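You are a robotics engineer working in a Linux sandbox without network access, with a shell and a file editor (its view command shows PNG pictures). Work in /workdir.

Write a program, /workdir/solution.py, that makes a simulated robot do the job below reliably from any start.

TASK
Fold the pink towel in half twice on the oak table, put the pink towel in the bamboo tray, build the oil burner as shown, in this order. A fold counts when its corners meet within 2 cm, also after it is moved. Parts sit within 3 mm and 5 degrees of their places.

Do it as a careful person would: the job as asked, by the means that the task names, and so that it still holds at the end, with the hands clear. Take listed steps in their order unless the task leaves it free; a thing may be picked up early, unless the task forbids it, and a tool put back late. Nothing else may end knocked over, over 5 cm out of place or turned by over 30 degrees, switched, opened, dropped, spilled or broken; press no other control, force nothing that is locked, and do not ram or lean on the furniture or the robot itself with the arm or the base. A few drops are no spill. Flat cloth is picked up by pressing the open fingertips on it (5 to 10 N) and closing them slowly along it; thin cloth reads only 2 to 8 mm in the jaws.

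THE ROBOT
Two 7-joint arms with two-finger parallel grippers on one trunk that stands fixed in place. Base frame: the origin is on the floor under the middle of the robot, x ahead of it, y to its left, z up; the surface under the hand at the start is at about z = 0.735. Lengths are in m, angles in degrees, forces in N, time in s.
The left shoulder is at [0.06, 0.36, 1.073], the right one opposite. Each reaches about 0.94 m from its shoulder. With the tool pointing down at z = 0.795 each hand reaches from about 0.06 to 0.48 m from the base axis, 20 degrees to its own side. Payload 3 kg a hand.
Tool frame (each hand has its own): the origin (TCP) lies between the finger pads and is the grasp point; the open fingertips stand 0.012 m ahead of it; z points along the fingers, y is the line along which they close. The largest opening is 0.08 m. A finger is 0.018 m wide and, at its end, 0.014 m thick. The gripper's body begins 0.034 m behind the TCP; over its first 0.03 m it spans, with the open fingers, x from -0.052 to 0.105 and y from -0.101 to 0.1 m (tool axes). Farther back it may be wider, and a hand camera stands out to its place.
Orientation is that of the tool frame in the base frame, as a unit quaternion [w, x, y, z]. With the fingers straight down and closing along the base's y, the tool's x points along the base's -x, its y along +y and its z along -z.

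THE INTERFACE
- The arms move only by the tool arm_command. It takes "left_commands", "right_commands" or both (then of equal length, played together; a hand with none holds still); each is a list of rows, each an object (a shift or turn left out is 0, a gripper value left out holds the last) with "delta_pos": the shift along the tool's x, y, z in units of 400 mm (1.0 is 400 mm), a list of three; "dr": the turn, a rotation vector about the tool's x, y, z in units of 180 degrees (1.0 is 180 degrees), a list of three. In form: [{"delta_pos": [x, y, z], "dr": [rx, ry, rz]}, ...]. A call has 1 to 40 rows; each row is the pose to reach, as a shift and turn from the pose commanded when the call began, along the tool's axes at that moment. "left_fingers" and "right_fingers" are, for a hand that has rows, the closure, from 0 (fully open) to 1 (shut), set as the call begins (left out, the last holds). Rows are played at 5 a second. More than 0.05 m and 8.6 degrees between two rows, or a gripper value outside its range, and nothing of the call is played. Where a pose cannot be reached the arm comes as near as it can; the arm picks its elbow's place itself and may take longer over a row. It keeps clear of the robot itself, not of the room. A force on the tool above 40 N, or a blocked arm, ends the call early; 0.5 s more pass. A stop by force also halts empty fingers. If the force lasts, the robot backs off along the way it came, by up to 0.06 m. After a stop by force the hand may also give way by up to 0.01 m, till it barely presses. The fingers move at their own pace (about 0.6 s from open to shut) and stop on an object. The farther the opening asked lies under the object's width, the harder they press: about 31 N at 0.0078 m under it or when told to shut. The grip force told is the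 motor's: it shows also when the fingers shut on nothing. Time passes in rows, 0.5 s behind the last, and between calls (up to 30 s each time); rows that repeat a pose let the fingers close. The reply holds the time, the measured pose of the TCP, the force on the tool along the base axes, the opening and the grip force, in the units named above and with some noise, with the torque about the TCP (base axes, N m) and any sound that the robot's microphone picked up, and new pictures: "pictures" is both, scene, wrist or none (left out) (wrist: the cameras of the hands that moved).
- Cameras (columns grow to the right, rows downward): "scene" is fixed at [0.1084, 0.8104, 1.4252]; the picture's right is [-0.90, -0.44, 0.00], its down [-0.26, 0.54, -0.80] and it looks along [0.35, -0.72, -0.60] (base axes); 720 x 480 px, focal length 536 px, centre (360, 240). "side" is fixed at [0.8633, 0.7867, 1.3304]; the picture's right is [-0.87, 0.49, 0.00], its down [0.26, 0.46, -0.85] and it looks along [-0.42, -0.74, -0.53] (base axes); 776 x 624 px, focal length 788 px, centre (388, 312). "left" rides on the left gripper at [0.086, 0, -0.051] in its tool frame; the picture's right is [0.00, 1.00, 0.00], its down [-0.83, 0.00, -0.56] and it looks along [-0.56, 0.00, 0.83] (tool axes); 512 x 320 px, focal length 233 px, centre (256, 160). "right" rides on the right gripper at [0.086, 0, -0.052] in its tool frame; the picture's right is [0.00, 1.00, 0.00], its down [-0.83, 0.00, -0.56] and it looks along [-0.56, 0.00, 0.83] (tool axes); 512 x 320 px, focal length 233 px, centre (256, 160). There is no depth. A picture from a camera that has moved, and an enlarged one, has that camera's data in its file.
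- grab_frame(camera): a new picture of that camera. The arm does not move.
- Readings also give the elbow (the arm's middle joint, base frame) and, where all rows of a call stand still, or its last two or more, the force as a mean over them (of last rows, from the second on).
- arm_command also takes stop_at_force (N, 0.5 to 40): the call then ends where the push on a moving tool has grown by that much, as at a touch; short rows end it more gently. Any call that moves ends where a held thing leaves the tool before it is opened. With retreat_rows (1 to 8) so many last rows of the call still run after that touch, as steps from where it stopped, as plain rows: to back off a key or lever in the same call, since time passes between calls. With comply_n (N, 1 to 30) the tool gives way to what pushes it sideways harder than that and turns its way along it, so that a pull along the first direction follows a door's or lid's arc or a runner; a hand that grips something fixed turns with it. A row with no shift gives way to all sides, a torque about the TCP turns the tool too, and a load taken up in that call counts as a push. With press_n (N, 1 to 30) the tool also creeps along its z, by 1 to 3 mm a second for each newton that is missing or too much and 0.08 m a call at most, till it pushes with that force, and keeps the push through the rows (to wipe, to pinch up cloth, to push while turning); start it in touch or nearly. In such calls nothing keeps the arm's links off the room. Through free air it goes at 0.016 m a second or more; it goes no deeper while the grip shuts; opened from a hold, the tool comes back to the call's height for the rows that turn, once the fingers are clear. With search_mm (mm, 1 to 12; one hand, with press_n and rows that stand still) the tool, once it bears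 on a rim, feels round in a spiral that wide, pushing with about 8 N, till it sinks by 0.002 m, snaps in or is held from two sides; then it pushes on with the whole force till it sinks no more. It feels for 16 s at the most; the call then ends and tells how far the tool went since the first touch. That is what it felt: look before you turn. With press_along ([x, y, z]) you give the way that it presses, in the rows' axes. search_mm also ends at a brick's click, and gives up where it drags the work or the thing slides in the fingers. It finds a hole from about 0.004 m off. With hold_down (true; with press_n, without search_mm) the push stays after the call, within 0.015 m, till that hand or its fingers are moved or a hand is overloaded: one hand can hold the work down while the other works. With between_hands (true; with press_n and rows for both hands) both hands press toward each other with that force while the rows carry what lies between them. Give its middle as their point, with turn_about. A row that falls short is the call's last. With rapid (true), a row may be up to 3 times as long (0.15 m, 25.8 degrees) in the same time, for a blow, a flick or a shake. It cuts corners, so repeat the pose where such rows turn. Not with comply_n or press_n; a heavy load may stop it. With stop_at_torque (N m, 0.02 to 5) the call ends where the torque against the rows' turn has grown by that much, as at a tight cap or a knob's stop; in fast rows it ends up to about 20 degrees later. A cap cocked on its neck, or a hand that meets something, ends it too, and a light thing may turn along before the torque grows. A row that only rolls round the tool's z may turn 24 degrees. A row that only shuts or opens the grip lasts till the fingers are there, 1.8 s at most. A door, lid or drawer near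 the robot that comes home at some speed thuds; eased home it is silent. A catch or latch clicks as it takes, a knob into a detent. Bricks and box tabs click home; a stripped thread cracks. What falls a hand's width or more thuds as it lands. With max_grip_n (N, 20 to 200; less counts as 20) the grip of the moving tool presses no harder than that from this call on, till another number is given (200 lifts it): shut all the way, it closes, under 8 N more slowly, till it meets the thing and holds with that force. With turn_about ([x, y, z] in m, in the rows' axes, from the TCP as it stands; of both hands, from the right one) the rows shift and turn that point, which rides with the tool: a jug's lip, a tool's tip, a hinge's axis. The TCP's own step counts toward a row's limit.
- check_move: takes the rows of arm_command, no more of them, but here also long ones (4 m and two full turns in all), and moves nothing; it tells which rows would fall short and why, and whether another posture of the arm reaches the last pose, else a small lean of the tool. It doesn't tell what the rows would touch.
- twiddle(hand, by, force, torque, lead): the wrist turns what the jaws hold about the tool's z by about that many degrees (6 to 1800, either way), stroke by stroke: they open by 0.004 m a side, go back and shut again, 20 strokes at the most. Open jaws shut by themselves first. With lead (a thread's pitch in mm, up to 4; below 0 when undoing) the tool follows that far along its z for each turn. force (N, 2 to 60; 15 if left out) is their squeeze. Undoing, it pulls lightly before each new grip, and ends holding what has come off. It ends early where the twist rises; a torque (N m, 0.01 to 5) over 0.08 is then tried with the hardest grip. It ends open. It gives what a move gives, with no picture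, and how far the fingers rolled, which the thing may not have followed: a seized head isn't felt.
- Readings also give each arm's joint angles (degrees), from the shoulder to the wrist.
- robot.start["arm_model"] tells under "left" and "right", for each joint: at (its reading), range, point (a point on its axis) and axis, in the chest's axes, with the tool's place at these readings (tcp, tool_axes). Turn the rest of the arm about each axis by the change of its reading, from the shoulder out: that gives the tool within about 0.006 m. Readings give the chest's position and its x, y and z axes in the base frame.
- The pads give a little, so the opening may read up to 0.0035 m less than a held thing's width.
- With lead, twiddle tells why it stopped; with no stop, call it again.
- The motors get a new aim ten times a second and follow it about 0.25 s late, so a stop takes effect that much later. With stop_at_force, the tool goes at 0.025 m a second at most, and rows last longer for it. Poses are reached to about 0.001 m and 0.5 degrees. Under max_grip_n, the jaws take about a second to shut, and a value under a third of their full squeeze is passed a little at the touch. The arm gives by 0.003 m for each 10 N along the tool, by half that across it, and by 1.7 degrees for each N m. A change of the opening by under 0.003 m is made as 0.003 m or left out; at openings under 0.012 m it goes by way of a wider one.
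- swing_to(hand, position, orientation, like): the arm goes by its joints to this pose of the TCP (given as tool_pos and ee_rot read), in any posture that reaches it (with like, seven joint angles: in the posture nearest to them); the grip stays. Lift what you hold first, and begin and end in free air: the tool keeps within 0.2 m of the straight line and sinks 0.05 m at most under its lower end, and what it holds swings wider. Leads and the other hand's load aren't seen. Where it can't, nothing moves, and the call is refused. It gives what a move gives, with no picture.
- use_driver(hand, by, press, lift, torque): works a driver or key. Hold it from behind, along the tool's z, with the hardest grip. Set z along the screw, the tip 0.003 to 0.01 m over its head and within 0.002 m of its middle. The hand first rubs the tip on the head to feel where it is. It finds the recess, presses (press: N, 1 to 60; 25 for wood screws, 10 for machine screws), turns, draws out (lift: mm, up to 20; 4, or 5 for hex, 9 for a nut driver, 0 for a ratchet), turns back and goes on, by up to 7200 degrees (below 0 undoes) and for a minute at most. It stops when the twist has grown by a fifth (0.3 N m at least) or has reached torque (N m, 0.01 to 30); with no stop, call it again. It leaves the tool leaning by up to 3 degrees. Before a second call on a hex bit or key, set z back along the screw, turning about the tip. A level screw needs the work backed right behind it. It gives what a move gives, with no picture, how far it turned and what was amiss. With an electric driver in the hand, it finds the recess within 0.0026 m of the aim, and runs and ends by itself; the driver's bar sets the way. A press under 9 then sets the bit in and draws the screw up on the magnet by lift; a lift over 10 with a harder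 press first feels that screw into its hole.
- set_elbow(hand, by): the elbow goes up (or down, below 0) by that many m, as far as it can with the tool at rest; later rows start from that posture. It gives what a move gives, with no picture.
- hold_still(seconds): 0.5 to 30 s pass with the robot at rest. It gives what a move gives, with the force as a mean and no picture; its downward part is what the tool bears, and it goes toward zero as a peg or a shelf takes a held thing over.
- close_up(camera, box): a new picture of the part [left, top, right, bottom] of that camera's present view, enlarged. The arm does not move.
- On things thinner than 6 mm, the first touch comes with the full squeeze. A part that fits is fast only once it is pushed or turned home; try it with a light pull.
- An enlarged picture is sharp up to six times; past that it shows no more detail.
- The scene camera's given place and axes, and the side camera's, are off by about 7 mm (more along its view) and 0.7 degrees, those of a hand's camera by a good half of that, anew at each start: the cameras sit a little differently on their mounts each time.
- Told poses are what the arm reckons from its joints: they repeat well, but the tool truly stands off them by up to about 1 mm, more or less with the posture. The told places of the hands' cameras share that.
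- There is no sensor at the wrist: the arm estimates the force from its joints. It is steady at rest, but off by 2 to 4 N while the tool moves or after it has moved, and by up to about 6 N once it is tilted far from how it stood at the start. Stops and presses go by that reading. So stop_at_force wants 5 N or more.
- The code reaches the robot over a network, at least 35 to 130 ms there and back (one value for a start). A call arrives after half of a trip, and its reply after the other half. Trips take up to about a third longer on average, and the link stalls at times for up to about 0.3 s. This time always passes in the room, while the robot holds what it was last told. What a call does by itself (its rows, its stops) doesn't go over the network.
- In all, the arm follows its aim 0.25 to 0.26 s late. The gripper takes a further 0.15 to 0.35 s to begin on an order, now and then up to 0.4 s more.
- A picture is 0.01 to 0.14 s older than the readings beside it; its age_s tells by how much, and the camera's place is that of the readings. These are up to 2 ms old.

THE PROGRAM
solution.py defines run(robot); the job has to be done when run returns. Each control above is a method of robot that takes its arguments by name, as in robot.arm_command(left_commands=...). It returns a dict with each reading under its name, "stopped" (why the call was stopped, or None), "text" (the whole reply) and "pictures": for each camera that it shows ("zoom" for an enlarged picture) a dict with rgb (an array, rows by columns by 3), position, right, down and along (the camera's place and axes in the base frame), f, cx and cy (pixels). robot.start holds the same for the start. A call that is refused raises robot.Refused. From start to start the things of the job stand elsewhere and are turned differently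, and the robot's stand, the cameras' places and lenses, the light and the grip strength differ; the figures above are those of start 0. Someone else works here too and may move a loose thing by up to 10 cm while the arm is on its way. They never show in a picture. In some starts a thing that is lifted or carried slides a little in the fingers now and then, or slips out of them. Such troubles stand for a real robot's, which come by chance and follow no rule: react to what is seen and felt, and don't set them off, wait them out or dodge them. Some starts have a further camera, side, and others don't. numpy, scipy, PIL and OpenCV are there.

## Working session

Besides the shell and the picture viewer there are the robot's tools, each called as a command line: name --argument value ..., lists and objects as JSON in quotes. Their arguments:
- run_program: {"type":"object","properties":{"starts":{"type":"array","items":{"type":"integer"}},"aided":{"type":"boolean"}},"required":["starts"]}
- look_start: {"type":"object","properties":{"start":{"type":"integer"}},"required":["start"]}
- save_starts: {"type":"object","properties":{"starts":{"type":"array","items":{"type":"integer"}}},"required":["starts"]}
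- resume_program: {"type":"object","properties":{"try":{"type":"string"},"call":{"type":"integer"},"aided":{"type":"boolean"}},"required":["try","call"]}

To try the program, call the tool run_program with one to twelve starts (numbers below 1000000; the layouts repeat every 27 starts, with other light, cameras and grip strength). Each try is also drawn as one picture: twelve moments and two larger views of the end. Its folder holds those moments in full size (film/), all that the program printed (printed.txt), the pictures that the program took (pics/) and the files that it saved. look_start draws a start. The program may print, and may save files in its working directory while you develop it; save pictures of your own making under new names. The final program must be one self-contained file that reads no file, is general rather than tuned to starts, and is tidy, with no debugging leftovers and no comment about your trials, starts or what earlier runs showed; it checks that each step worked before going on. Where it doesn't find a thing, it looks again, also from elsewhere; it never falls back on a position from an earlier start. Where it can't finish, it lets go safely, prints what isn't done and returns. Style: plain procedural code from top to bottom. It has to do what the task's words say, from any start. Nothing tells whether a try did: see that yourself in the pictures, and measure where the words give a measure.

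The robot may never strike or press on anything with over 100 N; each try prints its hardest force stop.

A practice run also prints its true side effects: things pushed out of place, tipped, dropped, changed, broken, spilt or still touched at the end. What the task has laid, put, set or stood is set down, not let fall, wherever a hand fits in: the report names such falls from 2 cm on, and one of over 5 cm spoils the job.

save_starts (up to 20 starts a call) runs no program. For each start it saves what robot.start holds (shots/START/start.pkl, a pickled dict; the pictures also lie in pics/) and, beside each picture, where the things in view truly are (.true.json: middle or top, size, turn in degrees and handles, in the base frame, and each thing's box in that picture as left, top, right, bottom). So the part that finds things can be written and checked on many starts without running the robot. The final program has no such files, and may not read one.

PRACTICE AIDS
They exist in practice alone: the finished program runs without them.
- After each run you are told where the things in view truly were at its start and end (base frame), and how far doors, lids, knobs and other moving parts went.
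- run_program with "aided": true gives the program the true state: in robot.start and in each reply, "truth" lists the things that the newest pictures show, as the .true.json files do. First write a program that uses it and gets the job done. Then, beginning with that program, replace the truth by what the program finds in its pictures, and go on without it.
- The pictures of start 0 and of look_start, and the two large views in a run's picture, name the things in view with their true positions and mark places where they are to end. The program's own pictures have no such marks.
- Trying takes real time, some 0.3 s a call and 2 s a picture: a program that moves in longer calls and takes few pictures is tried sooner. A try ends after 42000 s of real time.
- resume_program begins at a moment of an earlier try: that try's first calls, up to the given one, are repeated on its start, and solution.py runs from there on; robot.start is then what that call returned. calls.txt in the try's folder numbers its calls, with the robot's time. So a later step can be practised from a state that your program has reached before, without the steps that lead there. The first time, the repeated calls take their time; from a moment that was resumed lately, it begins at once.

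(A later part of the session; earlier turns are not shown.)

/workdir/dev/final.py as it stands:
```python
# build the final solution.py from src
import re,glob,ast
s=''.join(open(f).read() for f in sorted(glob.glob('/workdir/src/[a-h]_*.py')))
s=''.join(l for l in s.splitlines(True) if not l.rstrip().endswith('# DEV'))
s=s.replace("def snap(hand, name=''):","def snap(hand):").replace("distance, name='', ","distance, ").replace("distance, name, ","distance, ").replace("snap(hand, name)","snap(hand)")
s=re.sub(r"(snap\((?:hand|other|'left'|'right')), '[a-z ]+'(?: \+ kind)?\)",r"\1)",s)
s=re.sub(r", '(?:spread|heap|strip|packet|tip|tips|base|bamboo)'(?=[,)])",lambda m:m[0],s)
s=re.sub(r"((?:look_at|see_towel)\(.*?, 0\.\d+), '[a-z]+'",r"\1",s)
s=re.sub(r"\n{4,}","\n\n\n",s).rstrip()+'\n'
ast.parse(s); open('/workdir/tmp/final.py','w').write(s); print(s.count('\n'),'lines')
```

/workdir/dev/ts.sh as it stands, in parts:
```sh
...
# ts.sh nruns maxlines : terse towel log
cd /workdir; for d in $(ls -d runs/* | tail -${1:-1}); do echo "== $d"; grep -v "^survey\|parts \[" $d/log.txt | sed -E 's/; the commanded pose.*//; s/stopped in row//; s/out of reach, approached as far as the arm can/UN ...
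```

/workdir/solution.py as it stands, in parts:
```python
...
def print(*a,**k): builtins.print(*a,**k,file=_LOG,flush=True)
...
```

run_program --starts '[206,0,5,9,14,22,24]' --aided true

```text
start 206: the program ran to its end; ended at 685 s after 310 calls; force stops 0; side effects: none; picture: runs/087_start206/film.png
truly, at the start (base frame, m): pink towel middle [0.54, -0.087, 0.754], its own corners [[0.5, -0.027, 0.738], [0.451, -0.173, 0.738], [0.673, -0.125, 0.739], [0.537, 0.053, 0.739]], 34% lying open; oak table top [0.685, -0.09, 0.735], turned -90.0 degrees; bamboo tray top [0.545, -0.435, 0.74], turned -90.0 degrees; burner base middle [0.613, 0.245, 0.746], turned -90.0 degrees; unlit tealight middle [0.519, 0.124, 0.743], turned -59.0 degrees; burner chimney middle [0.448, 0.308, 0.773], turned 38.0 degrees; oil dish middle [0.456, 0.449, 0.745], turned -140.0 degrees; geranium oil bottle middle [0.506, 0.231, 0.769], turned -164.0 degrees; geranium oil bottle middle [0.4, 0.044, 0.765], turned 172.0 degrees; burner parts tray middle [0.535, 0.255, 0.739], turned -90.0 degrees; oil burner leaflet middle [0.853, -0.162, 0.868], turned -98.0 degrees; bamboo tray middle [0.545, -0.435, 0.745], turned -90.0 degrees
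truly, at the end (base frame, m): pink towel middle [0.544, -0.448, 0.766], its own corners [[0.537, -0.471, 0.742], [0.56, -0.514, 0.743], [0.605, -0.488, 0.743], [0.595, -0.375, 0.747]], 21% lying open; oak table top [0.685, -0.09, 0.735], turned -90.0 degrees; bamboo tray top [0.545, -0.435, 0.74], turned -90.0 degrees; burner base middle [0.612, 0.244, 0.746], turned -91.0 degrees; unlit tealight middle [0.611, 0.244, 0.755], turned 10.0 degrees; burner chimney middle [0.612, 0.243, 0.781], turned 37.0 degrees; oil dish middle [0.612, 0.243, 0.818], turned 127.0 degrees; geranium oil bottle middle [0.612, 0.304, 0.777], turned 166.0 degrees; geranium oil bottle middle [0.611, 0.183, 0.777], turned -161.0 degrees; bamboo tray middle [0.545, -0.435, 0.745], turned -90.0 degrees; face scrub tube middle [0.614, -0.862, 1.125], turned -179.0 degrees; burner parts tray middle [0.535, 0.255, 0.739], turned -90.0 degrees; day cream jar middle [0.399, -0.873, 1.077], turned -179.0 degrees; face scrub tube middle [0.697, -0.86, 1.125], turned -179.0 degrees
truly, parts that move: till cash drawer slides from 0 (shut) to 300 (open) mm: 0 at the start, 0 to 0 on the way, 0 at the end

start 0: the program ran to its end; ended at 647 s after 267 calls; force stops 0; side effects: none; picture: runs/087_start0/film.png
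truly, at the start (base frame, m): pink towel middle [0.484, -0.147, 0.753], its own corners [[0.47, -0.075, 0.738], [0.367, -0.191, 0.738], [0.59, -0.236, 0.739], [0.556, -0.022, 0.741]], 35% lying open; oak table top [0.585, -0.09, 0.735], turned -90.0 degrees; bamboo tray top [0.445, -0.435, 0.74], turned -90.0 degrees; burner base middle [0.614, 0.238, 0.746], turned -92.0 degrees; unlit tealight middle [0.39, 0.401, 0.743], turned -6.0 degrees; burner chimney middle [0.358, -0.028, 0.769], turned 52.0 degrees; oil dish middle [0.312, 0.264, 0.745], turned 124.0 degrees; geranium oil bottle middle [0.543, 0.287, 0.769], turned 17.0 degrees; geranium oil bottle middle [0.442, 0.479, 0.765], turned 49.0 degrees; oil burner leaflet middle [0.792, -0.172, 0.868], turned -92.0 degrees; burner parts tray middle [0.536, 0.251, 0.739], turned -92.0 degrees; bamboo tray middle [0.445, -0.435, 0.745], turned -90.0 degrees; succulent middle [0.908, 0.45, 0.824], turned -90.0 degrees
truly, at the end (base frame, m): pink towel middle [0.439, -0.437, 0.766], its own corners [[0.462, -0.403, 0.743], [0.351, -0.453, 0.743], [0.481, -0.52, 0.744], [0.485, -0.419, 0.764]], 20% lying open; oak table top [0.585, -0.09, 0.735], turned -90.0 degrees; bamboo tray top [0.445, -0.435, 0.74], turned -90.0 degrees; burner base middle [0.614, 0.239, 0.746], turned -92.0 degrees; unlit tealight middle [0.613, 0.239, 0.755], turned 83.0 degrees; burner chimney middle [0.613, 0.239, 0.781], turned 50.0 degrees; oil dish middle [0.612, 0.239, 0.818], turned 154.0 degrees; geranium oil bottle middle [0.611, 0.18, 0.777], turned -78.0 degrees; geranium oil bottle middle [0.617, 0.3, 0.777], turned 19.0 degrees; bamboo tray middle [0.445, -0.435, 0.745], turned -90.0 degrees; face scrub tube middle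 [0.597, -0.86, 1.125], turned -179.0 degrees; burner parts tray middle [0.536, 0.251, 0.739], turned -92.0 degrees; face scrub tube middle [0.676, -0.86, 1.125], turned 179.0 degrees

start 5: the program ran to its end; ended at 587 s after 256 calls; force stops 0; side effects: none; picture: runs/087_start5/film.png
truly, at the start (base frame, m): pink towel middle [0.576, -0.082, 0.755], its own corners [[0.574, -0.012, 0.738], [0.458, -0.119, 0.738], [0.675, -0.184, 0.74], [0.64, 0.035, 0.738]], 32% lying open; oak table top [0.685, -0.09, 0.735], turned -90.0 degrees; bamboo tray top [0.545, -0.435, 0.74], turned -90.0 degrees; burner base middle [0.663, 0.135, 0.746], turned -102.0 degrees; unlit tealight middle [0.378, 0.168, 0.743], turned -67.0 degrees; burner chimney middle [0.425, 0.45, 0.769], turned -5.0 degrees; oil dish middle [0.643, 0.396, 0.745], turned 69.0 degrees; geranium oil bottle middle [0.588, 0.144, 0.769], turned 2.0 degrees; geranium oil bottle middle [0.46, 0.334, 0.765], turned -103.0 degrees; burner parts tray middle [0.589, 0.161, 0.739], turned -102.0 degrees; bamboo tray middle [0.545, -0.435, 0.745], turned -90.0 degrees; oil burner leaflet middle [0.888, 0.007, 0.868], turned -91.0 degrees
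truly, at the end (base frame, m): pink towel middle [0.552, -0.43, 0.764], its own corners [[0.559, -0.42, 0.743], [0.472, -0.491, 0.745], [0.545, -0.526, 0.745], [0.636, -0.421, 0.743]], 23% lying open; oak table top [0.685, -0.09, 0.735], turned -90.0 degrees; bamboo tray top [0.545, -0.435, 0.74], turned -90.0 degrees; burner base middle [0.662, 0.136, 0.746], turned -102.0 degrees; unlit tealight middle [0.662, 0.135, 0.755], turned -67.0 degrees; burner chimney middle [0.663, 0.136, 0.781], turned 16.0 degrees; oil dish middle [0.663, 0.135, 0.818], turned 95.0 degrees; geranium oil bottle middle [0.674, 0.195, 0.777], turned 53.0 degrees; geranium oil bottle middle [0.649, 0.077, 0.777], turned -163.0 degrees; till cash key middle [0.259, 0.637, 1.074], slid to -0.0 (shut 0.0, open 0.002); till void key middle [0.259, 0.706, 1.096], slid to -0.0 (shut 0.0, open 0.002); bamboo tray middle [0.545, -0.435, 0.745], turned -90.0 degrees; face scrub tube middle [0.614, -0.862, 1.125], turned -179.0 degrees; face scrub tube middle [0.697, -0.86, 1.125], turned -179.0 degrees
truly, parts that move: till cash key slides from 0 (shut) to 2 (open) mm: -0 at the start, -0 to -0 on the way, -0 at the end; till void key slides from 0 (shut) to 2 (open) mm: -0 at the start, -0 to -0 on the way, -0 at the end; till cash drawer slides from 0 (shut) to 300 (open) mm: 0 at the start, 0 to 0 on the way, 0 at the end

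start 9: the program ran to its end; ended at 907 s after 393 calls; force stops 0; side effects: none; picture: runs/087_start9/film.png
truly, at the start (base frame, m): pink towel middle [0.551, -0.072, 0.755], its own corners [[0.557, -0.003, 0.738], [0.43, -0.088, 0.738], [0.632, -0.184, 0.74], [0.612, 0.028, 0.738]], 32% lying open; oak table top [0.635, -0.09, 0.735], turned -90.0 degrees; bamboo tray top [0.495, -0.435, 0.74], turned -90.0 degrees; burner base middle [0.639, 0.158, 0.746], turned -91.0 degrees; unlit tealight middle [0.477, 0.103, 0.747], turned -171.0 degrees; burner chimney middle [0.54, 0.225, 0.773], turned -91.0 degrees; oil dish middle [0.407, 0.398, 0.745], turned -107.0 degrees; geranium oil bottle middle [0.376, 0.122, 0.765], turned -135.0 degrees; geranium oil bottle middle [0.47, 0.206, 0.769], turned -174.0 degrees; burner parts tray middle [0.561, 0.17, 0.739], turned -91.0 degrees; oil burner leaflet middle [0.844, -0.188, 0.868], turned -93.0 degrees; bamboo tray middle [0.495, -0.435, 0.745], turned -90.0 degrees
truly, at the end (base frame, m): pink towel middle [0.502, -0.42, 0.765], its own corners [[0.489, -0.391, 0.743], [0.484, -0.405, 0.743], [0.545, -0.394, 0.743], [0.525, -0.344, 0.743]], 23% lying open; oak table top [0.635, -0.09, 0.735], turned -90.0 degrees; bamboo tray top [0.495, -0.435, 0.74], turned -90.0 degrees; burner base middle [0.642, 0.163, 0.746], turned -101.0 degrees; unlit tealight middle [0.642, 0.163, 0.755], turned -92.0 degrees; burner chimney middle [0.641, 0.163, 0.781], turned -148.0 degrees; oil dish middle [0.641, 0.163, 0.818], turned -175.0 degrees; geranium oil bottle middle [0.653, 0.222, 0.777], turned -149.0 degrees; geranium oil bottle middle [0.629, 0.104, 0.777], turned -108.0 degrees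; bamboo tray middle [0.495, -0.435, 0.745], turned -90.0 degrees
truly, parts that move: till cash drawer slides from 0 (shut) to 300 (open) mm: 0 at the start, 0 to 0 on the way, 0 at the end

start 14: the program ran to its end; ended at 600 s after 268 calls; force stops 0; side effects: none; picture: runs/087_start14/film.png
truly, at the start (base frame, m): pink towel middle [0.593, 0.058, 0.754], its own corners [[0.547, 0.117, 0.738], [0.511, -0.036, 0.738], [0.724, 0.027, 0.74], [0.595, 0.181, 0.751]], 32% lying open; oak table top [0.635, 0.06, 0.735], turned -90.0 degrees; bamboo tray top [0.495, -0.285, 0.74], turned -90.0 degrees; burner base middle [0.618, 0.281, 0.746], turned -89.0 degrees; unlit tealight middle [0.499, 0.272, 0.747], turned 32.0 degrees; burner chimney middle [0.517, 0.343, 0.773], turned -89.0 degrees; oil dish middle [0.338, 0.194, 0.745], turned 5.0 degrees; geranium oil bottle middle [0.365, 0.315, 0.765], turned 80.0 degrees; geranium oil bottle middle [0.386, 0.573, 0.765], turned -41.0 degrees; bamboo tray middle [0.495, -0.285, 0.745], turned -90.0 degrees; burner parts tray middle [0.54, 0.289, 0.739], turned -89.0 degrees; oil burner leaflet middle [0.839, 0.116, 0.868], turned -92.0 degrees
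truly, at the end (base frame, m): pink towel middle [0.494, -0.285, 0.764], its own corners [[0.457, -0.272, 0.743], [0.495, -0.391, 0.743], [0.558, -0.324, 0.743], [0.529, -0.201, 0.748]], 22% lying open; oak table top [0.635, 0.06, 0.735], turned -90.0 degrees; bamboo tray top [0.495, -0.285, 0.74], turned -90.0 degrees; burner base middle [0.614, 0.28, 0.746], turned -92.0 degrees; unlit tealight middle [0.614, 0.281, 0.755], turned 49.0 degrees; burner chimney middle [0.614, 0.28, 0.781], turned -92.0 degrees; oil dish middle [0.615, 0.28, 0.818], turned 32.0 degrees; geranium oil bottle middle [0.612, 0.22, 0.777], turned -128.0 degrees; geranium oil bottle middle [0.616, 0.341, 0.777], turned -21.0 degrees; face scrub tube middle [0.564, -0.712, 1.125], turned -179.0 degrees; face scrub tube middle [0.647, -0.71, 1.125], turned -179.0 degrees; face scrub tube middle [0.562, -0.771, 1.125], turned -178.0 degrees; face scrub tube middle [0.476, -0.773, 1.125], turned 178.0 degrees; face scrub tube middle [0.725, -0.711, 1.125], turned 179.0 degrees; face scrub tube middle [0.646, -0.773, 1.125], turned 178.0 degrees; face scrub tube middle [0.728, -0.773, 1.125], turned -178.0 degrees

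start 22: the program ran to its end; ended at 113 s after 42 calls; force stops 0; side effects: none; picture: runs/087_start22/film.png
truly, at the start (base frame, m): pink towel middle [0.675, -0.144, 0.754], its own corners [[0.661, -0.074, 0.738], [0.558, -0.188, 0.738], [0.779, -0.232, 0.738], [0.744, -0.02, 0.74]], 34% lying open; oak table top [0.785, -0.09, 0.735], turned -90.0 degrees; bamboo tray top [0.645, -0.435, 0.74], turned -90.0 degrees; burner base middle [0.729, 0.193, 0.746], turned -86.0 degrees; unlit tealight middle [0.477, 0.133, 0.743], turned -18.0 degrees; burner chimney middle [0.58, 0.115, 0.773], turned -64.0 degrees; oil dish middle [0.64, 0.441, 0.745], turned 7.0 degrees; geranium oil bottle middle [0.656, 0.141, 0.769], turned 72.0 degrees; geranium oil bottle middle [0.589, 0.364, 0.765], turned 4.0 degrees; burner parts tray middle [0.651, 0.197, 0.739], turned -86.0 degrees; bamboo tray middle [0.645, -0.435, 0.745], turned -90.0 degrees
truly, at the end (base frame, m): pink towel middle [0.675, -0.144, 0.754], its own corners [[0.661, -0.074, 0.738], [0.558, -0.188, 0.738], [0.779, -0.232, 0.738], [0.744, -0.02, 0.74]], 34% lying open; oak table top [0.785, -0.09, 0.735], turned -90.0 degrees; bamboo tray top [0.645, -0.435, 0.74], turned -90.0 degrees; burner base middle [0.729, 0.193, 0.746], turned -86.0 degrees; unlit tealight middle [0.477, 0.133, 0.743], turned -18.0 degrees; burner chimney middle [0.575, 0.115, 0.773], turned -61.0 degrees; oil dish middle [0.64, 0.441, 0.745], turned 7.0 degrees; geranium oil bottle middle [0.63, 0.134, 0.767], turned 81.0 degrees; geranium oil bottle middle [0.589, 0.364, 0.765], turned 4.0 degrees; bamboo tray middle [0.645, -0.435, 0.745], turned -90.0 degrees; day cream jar middle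 [0.499, -0.873, 1.077], turned -179.0 degrees
truly, parts that move: till cash drawer slides from 0 (shut) to 300 (open) mm: 0 at the start, 0 to 0 on the way, 0 at the end

start 24: the program ran to its end; ended at 602 s after 265 calls; force stops 0; side effects: none; picture: runs/087_start24/film.png
truly, at the start (base frame, m): pink towel middle [0.572, -0.109, 0.755], its own corners [[0.552, -0.04, 0.738], [0.464, -0.167, 0.738], [0.681, -0.201, 0.757], [0.612, 0.022, 0.738]], 32% lying open; oak table top [0.585, -0.09, 0.735], turned -90.0 degrees; bamboo tray top [0.445, -0.435, 0.74], turned -90.0 degrees; burner base middle [0.513, 0.245, 0.746], turned -90.0 degrees; unlit tealight middle [0.421, 0.331, 0.747], turned -151.0 degrees; burner chimney middle [0.265, 0.31, 0.769], turned 115.0 degrees; oil dish middle [0.368, 0.424, 0.745], turned 72.0 degrees; geranium oil bottle middle [0.267, 0.239, 0.765], turned -2.0 degrees; geranium oil bottle middle [0.568, 0.113, 0.765], turned 105.0 degrees; burner parts tray middle [0.435, 0.255, 0.739], turned -90.0 degrees; oil burner leaflet middle [0.751, -0.039, 0.868], turned -83.0 degrees; bamboo tray middle [0.445, -0.435, 0.745], turned -90.0 degrees
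truly, at the end (base frame, m): pink towel middle [0.449, -0.421, 0.765], its own corners [[0.436, -0.377, 0.743], [0.454, -0.433, 0.742], [0.502, -0.407, 0.743], [0.495, -0.401, 0.748]], 23% lying open; oak table top [0.585, -0.09, 0.735], turned -90.0 degrees; bamboo tray top [0.445, -0.435, 0.74], turned -90.0 degrees; burner base middle [0.512, 0.245, 0.746], turned -90.0 degrees; unlit tealight middle [0.511, 0.245, 0.755], turned -98.0 degrees; burner chimney middle [0.512, 0.245, 0.781], turned 106.0 degrees; oil dish middle [0.511, 0.246, 0.818], turned -38.0 degrees; geranium oil bottle middle [0.512, 0.305, 0.777], turned 57.0 degrees; geranium oil bottle middle [0.512, 0.185, 0.777], turned 95.0 degrees; bamboo tray middle [0.445, -0.435, 0.745], turned -90.0 degrees; face scrub tube middle [0.514, -0.862, 1.125], turned -179.0 degrees; face scrub tube middle [0.597, -0.86, 1.125], turned -179.0 degrees; burner parts tray middle [0.435, 0.255, 0.739], turned -90.0 degrees; face scrub tube middle [0.676, -0.86, 1.125], turned 179.0 degrees
truly, parts that move: till cash drawer slides from 0 (shut) to 300 (open) mm: 0 at the start, 0 to 0 on the way, 0 at the end
```

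```bash
cd /workdir; for s in 9 0 14; do echo "== $s"; cat runs/087_start$s/log.txt | sed -E 's/<[^>]*> //g' | grep -E "TOPPLE|LYING|TROUBLE|MISS|Trace|stop|left the|leant" | cut -c1-125; done; grep -l "leant\|fell" runs/087_*/log.txt; sed -n '/^def choose_place/,$p' tmp/final.py | sed -n '20,600p'
```

```text
== 9
TOPPLE chimney 374,-88,735
@40 bottle l yaws -40,-40 pitch -0 dz 0.3 @51 bottle l yaws -40,-40 pitch -0   [@58 stopped in row 6 (left hand): the held th
@70 LYING bottle 380,138,735 237 d 4,1,-0 q 0.70 body -> 474,340,751 -90 true 380,136,748 [31, 9, 2, 158, -2, 13, -87]
@87 tealight l yaws -120,-20 pitch -0 dz 0.0 @100 LYING chimney 375,-88,735 89 d 3,0,-0 q 0.66 body -> 554,352,769 90 true 37
@135 LYING chimney 554,352,735 271 d 2,1,1 q 0.73 cap -> 554,354,793 -90 true 554,351,764 [15, 27, 3, 125, -56, 64, -29]
@179 LYING bottle 473,331,735 270 d 3,1,-0 q 0.67 body -> 378,139,751 -120 None [5, 11, -2, 153, 1, 15, -87]
@203 LYING bottle 369,134,735 241 d 3,0,0 q 0.68 cap -> 458,18,792 -120 None [28, 22, 28, 140, -59, 68, -15]
@256 dish l yaws -70,-10 pitch 30   [@263 stopped in row 9 (left hand): the held thing left the tool]
[base 0.70 1.7]@275 dish l yaws 70,-10 pitch 30   [@282 stopped in row 4 (left hand): the held thing left the tool]
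TOPPLE 394,271,735 120
@323 LYING bottle 373,299,735 128 d 1,-0,-3 q 0.70 body -> 598,-1,751 60 true 373,299,748 [-4, 6, 18, 158, -24, 35, -14]
@343 LYING bottle 594,-8,735 240 d 4,2,0 q 0.66 cap -> 598,-62,792 -120 true 593,-8,747 [39, 50, 12, 87, -58, 78, -40]
== 0
TOPPLE chimney 324,12,735
@43 LYING chimney 321,13,735 240 d 1,-0,1 q 0.76 body -> 524,432,769 -90 true 321,14,764 [42, 10, 10, 150, -5, 20, -63]
@78 LYING chimney 527,432,735 90 d 1,-1,1 q 0.69 body -> 544,72,769 -90 true 527,433,764 [0, 15, -8, 143, 6, 23, 76]
@97 LYING chimney 545,74,735 91 d 1,1,0 q 0.57 body -> 544,72,769 60 true 545,72,764 [21, 25, 10, 124, -8, 31, -53]
@116 LYING chimney 545,74,735 59 d 2,-1,-1 q 0.70 cap -> 505,74,793 -120 true 546,74,764 [24, 35, -9, 112, 59, 68, 34]
TOPPLE 541,288,739 30
@193 LYING bottle 553,342,739 -6 d 1,-7,-8 q 0.68 body -> 468,99,754 60 true 554,341,752 [8, 18, -6, 140, 4, 22, -180]
@213 LYING bottle 471,88,735 241 d 1,-2,-1 q 0.73 cap -> 468,98,792 -120 true 470,87,748 [37, 30, 14, 122, -58, 69, -26]
== 14
TOPPLE chimney 416,122,735
@39 bottle l yaws -40,-40 pitch 10 dz -0.7 @50 tealight l yaws -40,-40 pitch -0 dz 0.7 @61 dish l yaws -40,70 pitch 10 dz 3.9
@109 LYING chimney 596,462,735 90 d 0,0,0 q 0.76 cap -> 596,464,793 -90 true 596,463,764 [-6, 39, -22, 107, 57, 80, 28]
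TOPPLE 399,421,735 75
@196 LYING bottle 411,456,735 429 d -0,2,-1 q 0.70 body -> 376,150,751 -90 true 410,457,748 [-19, 6, 5, 163, -2, 11, 58]
@215 LYING bottle 374,143,735 269 d -2,-1,1 q 0.67 cap -> 460,128,792 -120 true 376,143,747 [31, 27, 19, 128, -40, 75, -12]
def see_towel(near, distance, z=TABLE + 0.003):
    """The towel's whole outline, looking from farther off or from elsewhere where need be. The picture is kept."""
    for _ in range(4):
        state['overview'] = look_at('right', near, distance, opening=0.08)
        edge, whole = towel_outline(state['overview'], z)
        if whole and signed_area(edge) > 0.16 * LONG * SHORT:
            return edge
        near = fold_place(0.15) if edge is None else edge.mean(0)
        distance = min(distance + 0.06, 0.48)
    if edge is None:
        raise Trouble('the towel was not found')
    return edge


def across(direction, near_yaw):
    """The orientation, nearest to a yaw, in which the fingers close along a direction."""
    return down(near_yaw + (bearing(direction) - near_yaw) % 180 - 90)


def gripping(hands):
    return all(0.0015 < gap(hand) < 0.02 for hand in hands)


def marks_near(edge, p, reach=0.03):
    return edge[np.linalg.norm((edge - p)[:, :2], axis=1) < reach]


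def outer_corner(edge, guess, *ways):
    """The corner that just holds the outline near a guess, between sides that run these two ways."""
    marks = [] if edge is None else marks_near(edge, guess, 0.045)
    return guess + sum(way * ((marks - guess) @ way).min() for way in ways) if len(marks) else guess


def outline_shift(hand, marks):
    """How far these marks of the towel's outline lie off in a close look; None if the outline is no longer there."""
    edge = towel_outline(snap(hand), marks[0, 2])[0]
    if edge is None:
        return None
    tree, shift = spatial.cKDTree(edge), np.zeros(3)
    for _ in range(15):
        misses, nearest = tree.query(marks + shift)
        shift = (edge[nearest] - marks).mean(0)
    return shift if np.linalg.norm(shift) < 0.03 and np.median(misses) < 0.006 else None


def press_on(hand, p, R, opening, force, marks=None):
    """Press the open fingers down at p, following the marks. False, with the hand in the air, if that can't be done."""
    if not travel({hand: (at(p, 0.81), R)}, 0.86, {hand: opening}, rest=1):
        return False
    shift = ORIGIN if marks is None else outline_shift(hand, marks)
    if shift is None:
        return False
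    move({hand: (at(p + shift, 0.785), R)})
    move({hand: (p + shift + UP * 0.004, R)}, step=0.003, stop_at_force=8)
    stay([hand], 3, press_n=force)
    if abs(state['now'][hand + '_joint angles'][4]) < 135:
        return True
    unwind(hand)
    return False


def shut_on_cloth(hand, force):
    """Shut the fingers, easing off the table if they jam on it. True if they hold cloth."""
    if not stay([hand], 1, {hand: 0}, press_n=force, max_grip_n=200):
        move({hand: (pose(hand)[0] + UP * 0.002, pose(hand)[1])}, openings={hand: 0}, rest=2)
    return gripping([hand])


def pinch_edge(hand, p, out, R, marks, opening, lean, rolls):
    """Take flat cloth by its edge at p: the inner finger pins it while the outer one scoops the edge up against it."""
    if not press_on(hand, at(p - (opening / 2 - 0.01) * out, 0.751), leaned(R, out, lean), opening, 8, marks):
        return False
    stroke = (opening - 0.012) / (len(rolls) + 0.2)
    for roll in rolls:
        p, R = pose(hand)
        opening -= stroke
        shift = (UP * np.radians(roll) * opening - out * stroke) / 2
        path = [(p + shift * share, leaned(R, out, -roll * share)) for share in (0.5, 1)]
        play({hand: path}, {hand: opening}, press_n=8, max_grip_n=200 if roll else 20)
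    return shut_on_cloth(hand, 8)


def bite(hand, p, R, opening, marks):
    """Take a corner of cloth between fingers that stand on the table on both sides of it."""
    if not press_on(hand, at(p, 0.748), R, opening, 5, marks):
        return False
    for step in np.arange(opening - 0.015, 0.025, -0.015):
        stay([hand], 1, {hand: step}, press_n=5)
    return shut_on_cloth(hand, 5)


def gather(hand, p, R):
    """Pinch up a pleat of cloth between fingers that both stand on it, more firmly if they catch too little."""
    for opening, force in ((0.04, 5), (0.045, 7), (0.05, 9)):
        if not press_on(hand, at(p, 0.75), R, opening, force):
            break
        for share in (0.75, 0.5):
            stay([hand], 1, {hand: opening * share}, press_n=force)
        if shut_on_cloth(hand, force) and gap(hand) > 0.0025:
            return True
        release([hand])
    return False


def release(hands, opening=0.05):
    if hands:
        stay(hands, 1, dict.fromkeys(hands, opening))
        rise(hands, 0.08)


def has_room(hand, p, R, points, opening=0.05):
    """Whether a hand can close at p without meeting anything but the towel."""
    return (on_table(p) and strain(hand, at(p, 0.79), R) < 0.01
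            and all(clearance(p, R, opening * share, points) > 0.002 for share in (1, 0.5, 0)))


def plan_corner(hand, corner, flat, turn, points):
    """How a hand takes a corner: the inset of an edge pinch (0 for a bite) and the orientations for taking and holding it."""
    tip, hem, side = corner
    hold = down(turn - 90 * SIDE[hand])
    for inset in (INSET, 0.03, 0.04, 0) if flat else (0, INSET, 0.03):
        inward = hem if inset else unit(hem + side)
        take = across(np.cross(inward, UP), turn - 90 * SIDE[hand])
        p, opening = (tip + inset * hem + 0.01 * side, 0.04) if inset else (tip + INSET * inward, 0.05)
        if has_room(hand, at(p, 0.752), take, points, opening) and has_room(hand, at(p, 0.764), hold, points, 0.01):
            return corner, inset, take, hold
    return None


def plan_hem(edge, spread):
    """A plan for each hand to take a corner of the likeliest hem that both have room for; none if there is no such hem."""
    points, pairs = obstacles(), hem_pairs(edge)
    if spread:
        pairs = sorted(((score - 3 * (edge[i, 0] + edge[j, 0]) / 2, i, j) for score, i, j in pairs
                        if apart(edge[i], edge[j]) > 0.345), reverse=True)
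    for score, first, second in pairs:
        if score < pairs[0][0] - (1.0 if spread else 0.3):
            break
        (a, a_hem, a_side), (b, b_side, b_hem) = corner_at(edge, first), corner_at(edge, second)
        corners = sorted([(a, a_hem, a_side), (b, b_hem, b_side)], key=lambda corner: -corner[0][1])
        chord, plans = unit(corners[0][0] - corners[1][0]), {}
        for hand, (tip, hem, side) in zip(HANDS, corners):
            flat = spread and apart(a, b) > 0.38 and abs(hem @ chord) > 0.94 and abs(hem @ side) < 0.28
            plans[hand] = plan_corner(hand, (tip, hem, side), flat, bearing(chord) - 90, points)
        if all(plans.values()) and apart(a, b) > 0.21:
            return plans
    return {}


def take_corner(hand, edge, plan):
    """Take a corner as planned, trying again if the fingers close on nothing."""
    (tip, hem, side), inset, take, hold = plan
    marks, out = marks_near(edge, tip), -unit(side - (side @ hem) * hem)
    for depth in (0.018, 0.013, 0.028):
        if inset:
            taken = pinch_edge(hand, tip + inset * hem, out, take, marks, 0.04, 7, (0, 9, 8, 4))
        else:
            taken = bite(hand, tip + depth * unit(hem + side), take, 2 * depth + 0.018, marks)
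        if taken:
            return inset or move({hand: (pose(hand)[0] + UP * 0.012, hold)})
        if pose(hand)[0][2] > 0.8:
            break
        release([hand])
    return False


def take_one(edge, indices, hands):
    """Take the first of these corners of an outline that one of these hands has room for."""
    points = obstacles()
    for index in indices:
        tip, ahead, behind = corner = corner_at(edge, index)
        inward = unit(ahead + behind)
        for hand in hands[::1 if tip[1] > fold_place()[1] else -1]:
            R = across(np.cross(inward, UP), -60 * SIDE[hand])
            if has_room(hand, at(tip + INSET * inward, 0.752), R, points):
                make_way(OTHER[hand])
                return take_corner(hand, edge, (corner, 0, R, R))
    return False


def take_anywhere(edge, turn):
    """Take the towel's top layer, near a corner of its outline if there is room; later turns begin at other ones.

    The first is the one where the layers of a folded towel end."""
    points, middle, contour = obstacles(), edge.mean(0), edge[:, :2].astype(np.float32)
    inward = heading(135 if inside(middle, *world['bamboo'], 0.284, 0.23) > 0 else 45)
    corners = sorted((corner_at(edge, index) for index, _ in outline_corners(edge)), key=lambda corner: corner[0] @ inward)
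    spots = list(np.roll([tip + 0.05 * unit(ahead + behind) for tip, ahead, behind in corners], -(turn // 2), 0))
    spots += [middle + share * (p - middle) for share in (0.6, 0.3, 0) for p in np.roll(edge, 70 * turn, 0)[::25]]
    for p in sorted(spots, key=lambda p: cv2.pointPolygonTest(contour, tuple(p[:2]), True) < 0.025):
        for hand in HANDS[::1 if p[1] > fold_place()[1] else -1]:
            for R in (down(-yaw * SIDE[hand]) for yaw in (45, 0, 90)):
                if has_room(hand, at(p, 0.756), R, points):
                    park(OTHER[hand])
                    return gather(hand, p, R)
    return False


def take_next(hand):
    """Take the corner that trails farthest from the other hand, which lets go first if it is in the way."""
    other = OTHER[hand]
    edge = towel_outline(look_at(hand, fold_place(0.09, 0.1 * SIDE[hand] - 0.03), 0.3, opening=0.08))[0]
    corners = [] if edge is None else outline_corners(edge)
    corners.sort(key=lambda corner: -SIDE[hand] * edge[corner[0], 1] - 0.06 * corner[1])
    indices = [index for index, _ in corners if apart(edge[index], pose(other)[0]) > 0.1][:1]
    if indices and apart(edge[indices[0]], pose(other)[0]) < 0.25:
        put_down(other)
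    return take_one(edge, indices, [hand])


def both_hands(depth, half, z, aside=0.0):
    """Both hands over the folding place with the towel between them, this far behind its near edge."""
    return {hand: (fold_place(depth, aside + SIDE[hand] * half, z), down(world['place'][1] - 90 * SIDE[hand])) for hand in HANDS}


def hang_towel(widest):
    """Lift the towel, draw it straight between the hands and shake it out. Returns half their distance; 0 after a slip."""
    half = min(apart(pose('left')[0], pose('right')[0]) / 2, widest) - 0.008
    lifted = {hand: (at(pose(hand)[0], max(0.8, pose(hand)[0][2])), pose(hand)[1]) for hand in HANDS}
    if not (move(lifted, both_hands(0.1, half, 0.95), both_hands(0.1, half, 1.07), step=0.035) and gripping(HANDS)):
        return 0
    raise_elbows(HANDS)
    taut = not move(both_hands(0.1, widest, 1.07), step=0.002, stop_at_force=5)
    half = apart(pose('left')[0], pose('right')[0]) / 2 - 0.003 * taut
    move(*(both_hands(depth, half, 1.07) for depth in (0.14, 0.1, 0.06, 0.1) * 2), step=0.048, rest=5)
    return half if gripping(HANDS) else 0


def lowest_point(hand):
    """How high the towel that hangs from this hand ends, as the other hand's camera sees it."""
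    other = OTHER[hand]
    stand = np.array([0.52, fold_place()[1] - 0.03 + 0.38 * SIDE[other], 1.0])
    travel({other: (stand, down(bearing(pose(hand)[0] - stand), -20))}, 1.0, rest=1)
    view = snap(other)
    eye, ways = view['position'], rays(view, pixel_grid(view)[towel_mask(view)])
    return (eye[2] + ways[:, 2] * apart(eye, pose(hand)[0]) / np.linalg.norm(ways[:, :2], axis=1)).min(initial=0.96)


def trail_towel(hand):
    """Let the towel hang from one hand and draw it sideways onto the table, so that its lowest corner trails."""
    other, depth, landing = OTHER[hand], 0.09, -0.03 - 0.1 * SIDE[hand]
    if gripping(HANDS):
        move(both_hands(0.1, 0.12, 1.1), step=0.035)
    stay([other], 1, {other: 0.08})
    park(other)
    p, R = pose(hand)
    top, hold = fold_place(depth, landing, 1.225), down(world['place'][1] - 90 * SIDE[hand])
    high = leaned(hold, shoulder(hand) - top, 25)
    move({hand: (at(p, max(p[2], 0.82)), R)}, {hand: (at((p + top) / 2, max(p[2], 1.05)), hold)}, {hand: (top, high)}, step=0.03, rest=4)
    drop = max(0, lowest_point(hand) - TABLE - 0.025)
    way = ((0, 1.225 - drop, high), (0.1, 1.175 - drop, high), (0.2, 1.125 - drop, hold), (0.37, 0.86 - drop / 4, hold))
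    return move(*({hand: (fold_place(depth, landing + run * SIDE[hand], z), R)} for run, z, R in way), step=0.025) and gripping([hand])


def put_down(hand):
    """Lay the end of the trailing towel down on the folding place."""
    move({hand: (fold_place(0.14, -0.02 + 0.19 * SIDE[hand], 0.785), pose(hand)[1])}, step=0.02)
    release([hand])


def put_back():
    """Lay down on the table what the hands still hold."""
    holding = [hand for hand in HANDS if gripping([hand])]
    if holding and pose(holding[0])[0][2] > 0.87:
        holding = holding[:1]
        trail_towel(holding[0])
    if len(holding) == 1 and pose(holding[0])[0][2] > 0.8:
        park(OTHER[holding[0]])
        put_down(holding[0])
    elif holding:
        move({hand: (at(pose(hand)[0], 0.775), pose(hand)[1]) for hand in holding}, step=0.02)
    release([hand for hand in HANDS if gap(hand) < 0.02])


def lay_down(half, aside, way):
    """Lay the hanging towel down along a way of depths and heights. Its end first skims along, so that it cannot tuck under."""
    return (move(*(both_hands(depth, half, 1.09, aside) for depth in (0, -0.05)), step=0.03, rest=3)
            and move(*(both_hands(depth, half, z, aside) for depth, z in way), step=0.02) and gripping(HANDS))


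def lay_half(half, aside, lower):
    """Lay the lower half of the towel that hangs by a hem on the folding place."""
    way = ((-0.05, 1.03), (0, 1.016), (0.06, 1.005), (0.105, 0.972), (0.178, 0.921), (0.186, 0.875))
    return lay_down(half, aside, [(depth + lower * (depth <= 0) / 2, z - lower) for depth, z in way])


def farthest():
    """How far back the leaflet lets the hands lay the towel."""
    return np.clip(((leaflet_points() - fold_place()) @ heading(world['place'][1])).min() - 0.095, 0.186, 0.275)


def lay_diagonal(half):
    """Lay all of the towel that hangs by its diagonal on the folding place."""
    spare = farthest() - 0.186
    way = ((-0.03, 0.985), (0, 0.972), (0.05 + 0.7 * spare, 0.957), (0.09 + 0.8 * spare, 0.922), (0.186 + spare, 0.785))
    return lay_down(half, -0.02, way)


def take_upper_tip(hand):
    """Two corners trail from the towel's diagonal. Take the one on this hand's side, unless it lies beneath the other.

    The hem of the upper one runs on across the cloth, past the notch between the two.
    Returns whether it was taken, and on which side the upper one lies."""
    view = look_at(hand, fold_place(0.09, 0.04 * SIDE[hand]), 0.27, opening=0.08)
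    edge = towel_outline(view)[0]
    corners = [] if edge is None else [index for index, _ in outline_corners(edge) if abs(edge[index, 1] - fold_place(0, -0.02)[1]) < 0.17]
    tips = sorted(corners, key=lambda index: apart(edge[index], fold_place(-0.2)))[:2]
    if len(tips) < 2:
        return False, OTHER[hand]
    left, right = sorted(tips, key=lambda index: -edge[index, 1])
    run = np.roll(edge, -left, 0)[:(right - left) % len(edge) + 1]
    notch = run[np.argmax(np.cross(run - edge[left], edge[left] - edge[right])[:, 2])]
    image, shifts, tips = tones(view), shift_grid(0.003), dict(left=left, right=right)

    def hem_score(side):
        ways = [heading(yaw) for yaw in bearing(notch - edge[tips[side]]) + np.arange(-12, 13, 2)]
        return max(edge_score(view, image, line(notch + 0.015 * way, notch + 0.06 * way, 24), 1.5, shifts).max() for way in ways)

    upper = max(HANDS, key=hem_score)
    clear = upper == hand and hem_score(hand) > 0.25 and tips[hand] in sharp_corners(edge)
    return clear and take_one(edge, [tips[hand]], [hand]), upper


def find_hem(hand, free):
    """Get from any hold on the towel to its diagonal, by the corners that hang lowest, and from there to a long hem.

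    free is the hand that first lets go of the diagonal. Returns half the hands' distance, or 0 if that fails."""
    half = 0
    for _ in range(8):
        diagonal = half > 0.205 and lay_diagonal(half)
        hand = hand if gripping([hand]) else OTHER[hand]
        if diagonal:
            release([free])
            hand = OTHER[free]
            taken, free = take_upper_tip(free)
        elif gripping([hand]):
            taken = trail_towel(hand) and take_next(OTHER[hand])
        else:
            break
        hand, half = OTHER[hand] if taken else hand, hang_towel(0.24) if gripping(HANDS) else 0
        if diagonal and 0.16 < half < 0.195:
            return half
    return 0


def free_corners():
    """The two corners of the hem that lies on the table, as the hands' cameras see them; None unless it lies flat."""
    corners = [corner_near(towel_outline(snap(hand))[0], fold_place(0.01, SIDE[hand] * LONG / 2), 0.05)
               for hand in HANDS]
    if any(corner is None for corner in corners) or abs(apart(corners[0][0], corners[1][0]) - LONG) > 0.012:
        return None
    return corners[0][0], corners[1][0]


def fold_over(half, aside, left, right):
    """Bring the held hem down on the one that lies on the table, let go and stroke it home."""
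    along = unit(left - right)
    back = np.cross(along, UP)

    def hem(short, z, lean=0):
        middle = at((left + right) / 2, z) + (aside - 0.01) * along + (short - 0.001) * back
        return {hand: (middle + SIDE[hand] * (half * along + 0.004 * back), leaned(across(back, -90 * SIDE[hand]), back, lean))
                for hand in HANDS}

    if not (move(hem(0.13, 0.862), hem(0.08, 0.815), hem(0.026, 0.772), step=0.02) and gripping(HANDS)):
        return False
    move(hem(0.018, 0.77), hem(0.011, 0.768), step=0.008, openings=dict.fromkeys(HANDS, 0.032))
    move(hem(-0.012, 0.77), hem(-0.03, 0.78), step=0.012)
    move(hem(-0.03, 0.8, 7), hem(-0.01, 0.83, 7), rest=1)
    move(hem(0.03, 0.86))
    return True


def measures(edge, length, width):
    """Whether an outline is that of a neat rectangle of this size."""
    _, sides, fill = box_of(edge)
    return -0.015 < sides[0] - length < 0.018 + 0.042 * length and -0.015 < sides[1] - width < 0.024 and fill > 0.86


def take_towel(turn, method):
    """Look at the towel and hang it up by a long hem.

    A loose 'heap' is taken by two corners, 'laid' cloth by one unless it lies spread out, and 'layers' by the top one.
    Returns half the hands' distance, or 0 after a mishap, and their insets if both hold the hem flat."""
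    edge = see_towel(fold_place(0.115), 0.4)
    spread = signed_area(edge) > 0.62 * LONG * SHORT
    plans = plan_hem(edge, spread) if method == 'heap' or method == 'laid' and spread else {}
    layers = method == 'layers' or box_of(edge)[2] > 0.85 and not spread
    if plans:
        park('right')
        if all(take_corner(hand, edge, plans[hand]) for hand in HANDS):
            half = hang_towel(LONG / 2 - 0.005)
            insets = [plans[hand][1] for hand in HANDS]
            if half > 0.143 or pose('left')[0][2] < 0.86:
                return half, insets if all(insets) and 2 * half + sum(insets) > LONG - 0.016 else None
    elif layers or not take_one(edge, sharp_corners(edge), HANDS):
        take_anywhere(edge, turn)
    hand = min(HANDS, key=gap)
    return find_hem(hand, 'left' if np.prod((pose(hand)[0] - edge.mean(0))[:2]) > 0 else 'right'), None


def fold_once(method):
    """Hang the towel up by a long hem; fold it if it hangs straight, else lay it out flat and take it anew.

    Returns where the right corner of the lower half was seen."""
    mishaps = 0
    for turn in range(14):
        if state['now']['t'] > PATIENCE:
            break
        half, insets = take_towel(turn, 'layers' if mishaps % 3 == 2 else method)
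        aside, lower = ((insets[1] - insets[0]) / 2, 0) if insets else (0.004, 0.012)
        for _ in range(2 if insets else 1):
            laid = half and lay_half(half, aside, lower)
            corners = laid and insets and free_corners()
            if corners or not laid:
                break
        if corners and fold_over(half, aside, *corners):
            return corners[1]
        if laid and not corners:
            move(both_hands(min(farthest(), 0.23), half, 0.805, aside), step=0.025)
        method, mishaps = 'laid', 0 if laid else mishaps + 1
        put_back()
    raise Trouble('the towel could not be spread out and folded')


def fold_end(edge):
    """Take the strip by its left end, draw it clear of the bamboo tray and lay that end on the other one."""
    hand = 'right'
    corner, _, _, left = box_of(edge)[0]
    along = unit(left - corner)
    back, R = np.cross(along, UP), across(along, 0)
    corner, left = outer_corner(edge, corner, back, along), outer_corner(edge, left, back, -along)

    def room(spot):
        within = inside(spot + np.linspace(-0.06, 0.021, 12)[:, None] * along, *world['tray'], 0.27, 0.22)
        return min(0.014, max(-within.max(), within.min() - 0.005))

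    def end(short, z, behind=0.0):
        return {hand: (at(corner + (depth + behind) * back + short * along, z), R)}

    spot = max((edge[np.argmin(np.linalg.norm((edge - left - depth * back)[:, :2], axis=1))]
                for depth in (0.06, 0.065, 0.055, 0.07, 0.05, 0.075, 0.08, 0.045)), key=room)
    depth = (spot - left) @ back
    if not (pinch_edge(hand, spot, along, R, marks_near(edge, spot), 0.054, 10, (0, 8, 6, 2)) and gap(hand) > 0.0055):
        return False
    p, draw = pose(hand)[0], max(0, world['bamboo'][0][1] + 0.163 - corner[1]) * along
    corner = corner + draw
    if not (move({hand: (at(p, 0.772), R)}, {hand: (at(p + draw, 0.775), R)}, step=0.01)
            and move(end(0.3, 0.86), end(0.19, 0.915), step=0.025)
            and move(end(0.12, 0.86), end(0.075, 0.81), step=0.02, rest=1) and gripping([hand])):
        return False
    corner = outer_corner(towel_outline(snap(hand), TABLE + 0.01)[0], corner, back, along)
    move(end(0.051, 0.784, 0.002), end(0.046, 0.782, 0.002), step=0.012)
    stroke = ((0.036, 0.78), (0.016, 0.778), (-0.035, 0.782), (-0.045, 0.84))
    move(*(end(short, z, 0.002) for short, z in stroke), step=0.015, openings={hand: 0.04})
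    return True


def fold_again(below):
    """Fold the strip in half. False if the first fold turns out untidy: askew, tucked under, or hiding the corner below."""
    back = heading(world['place'][1])
    for _ in range(3):
        edge = see_towel(fold_place(0.07), 0.3, TABLE + 0.006)
        overhang = min((below - outer_corner(edge, below, back)) @ back, 2 * box_of(edge)[1][1] - SHORT)
        if not measures(edge, LONG, SHORT / 2) or signed_area(edge) < 1.003 * LONG * SHORT / 2 or overhang > 0.018:
            return False
        if fold_end(edge):
            return True
        release(['right'])
    return False


def draw_into_tray(hand, inward):
    """Draw the folded towel into the tray by its corner, so that it trails round to fit, and lower that corner."""
    p, centre = at(pose(hand)[0], 0.782), world['bamboo'][0]
    stops = [(p + 0.135 * (inward - heading(yaw)), down(yaw)) for yaw in np.linspace(bearing(inward), max(105, bearing(inward)), 5)]
    way = ((-0.015, 0.08, 110), (-0.01, 0.03, 115), (0.003, -0.018, 125), (0.028, -0.05, 135), (0.078, -0.055, 145))
    stops += [(at(centre + (x, y, 0), 0.785), down(yaw)) for x, y, yaw in way if centre[1] + y < p[1] or yaw == 145]
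    move(*({hand: stop} for stop in stops), step=0.012)
    p, R = pose(hand)
    move({hand: (at(p, min(p[2], 0.76)), R)}, step=0.008)


def put_in_tray(limit):
    """Put the folded towel in the tray by the corner where its four layers end. False if they lie over limit apart."""
    hand, corner, near = 'right', fold_place(0, -LONG / 2), fold_place(0.05, -0.07)
    find_bamboo()
    for depth in (0.031, 0.027, 0.033, 0.03, 0.028, 0.031, 0.029):
        edge = see_towel(near, 0.3, TABLE + 0.014)
        if not measures(edge, LONG / 2, SHORT / 2):
            return False
        box = box_of(edge)[0]
        nearest = np.argmin(np.linalg.norm((box - corner)[:, :2], axis=1))
        ways = [unit(box[(nearest + way) % 4] - box[nearest]) for way in (1, -1)]
        corner, inward = outer_corner(edge, box[nearest], *ways), unit(sum(ways))
        p, R = corner + depth * inward, down(bearing(inward))
        travel({hand: (at(p, 0.82), R)}, 0.86, {hand: 0.08}, rest=1)
        in_tray = inside(edge, *world['bamboo'], 0.284, 0.23).min() > -0.004
        spread = corner_spread(snap(hand), state['overview'], corner, ways, TABLE + 0.004 * in_tray)
        if in_tray or spread > limit + 0.0025:
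            return spread < limit
        if bite(hand, p, R, 0.08, marks_near(edge, corner)) and gap(hand) > 0.0075:
            draw_into_tray(hand, inward)
            corner, near = pose(hand)[0], world['bamboo'][0]
        release([hand], 0.08)
    return False


def fold_towel():
    """Fold the towel twice and put it in the tray, measuring it after each step; if it is untidy, start afresh."""
    for attempt in range(10):
        corner = fold_once('layers' if attempt else 'heap')
        if fold_again(corner) and put_in_tray(0.019 + 0.0005 * attempt):
            return
    raise Trouble('the towel does not lie neatly folded in the tray')


# ---------------------------------------------------------------- the job

def prepare():
    """Find everything on the table and clear the place for folding."""
    survey()
    find_parts()
    choose_place()
    edge = see_towel(fold_place(0.15), 0.38)
    heap = np.concatenate([edge.mean(0) + (edge[::3] - edge.mean(0)) * share for share in np.arange(0.2, 1.01, 0.1)])
    world['heap'] = np.concatenate([heap + UP * z for z in (0.005, 0.025)])
    make_room()
    del world['heap']


def run(robot):
    state.update(robot=robot, now=robot.start)
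    to_do = ['folding the towel and putting it in the tray', 'building the oil burner']
    try:
        prepare()
        fold_towel()
        to_do.pop(0)
        build_burner()
    except (Trouble, robot.Refused) as trouble:
        print('Not done: ' + '; '.join(to_do) + '. Reason:', trouble)
        for hand in HANDS:
            let_go(hand)
    park(*HANDS)
```

```bash
cd /workdir && python3 dev/final.py && cp tmp/final.py solution.py && python3 dev/lint.py solution.py | grep -v "unused local"; wc -l solution.py; python3 -c "import ast;ast.parse(open('/workdir/solution.py').read());print('ok')"; grep -n "open(\|DEV\|truth\|imwrite" solution.py | head
```

```text
1830 lines
unused []
longest 139
1830 solution.py
ok
```

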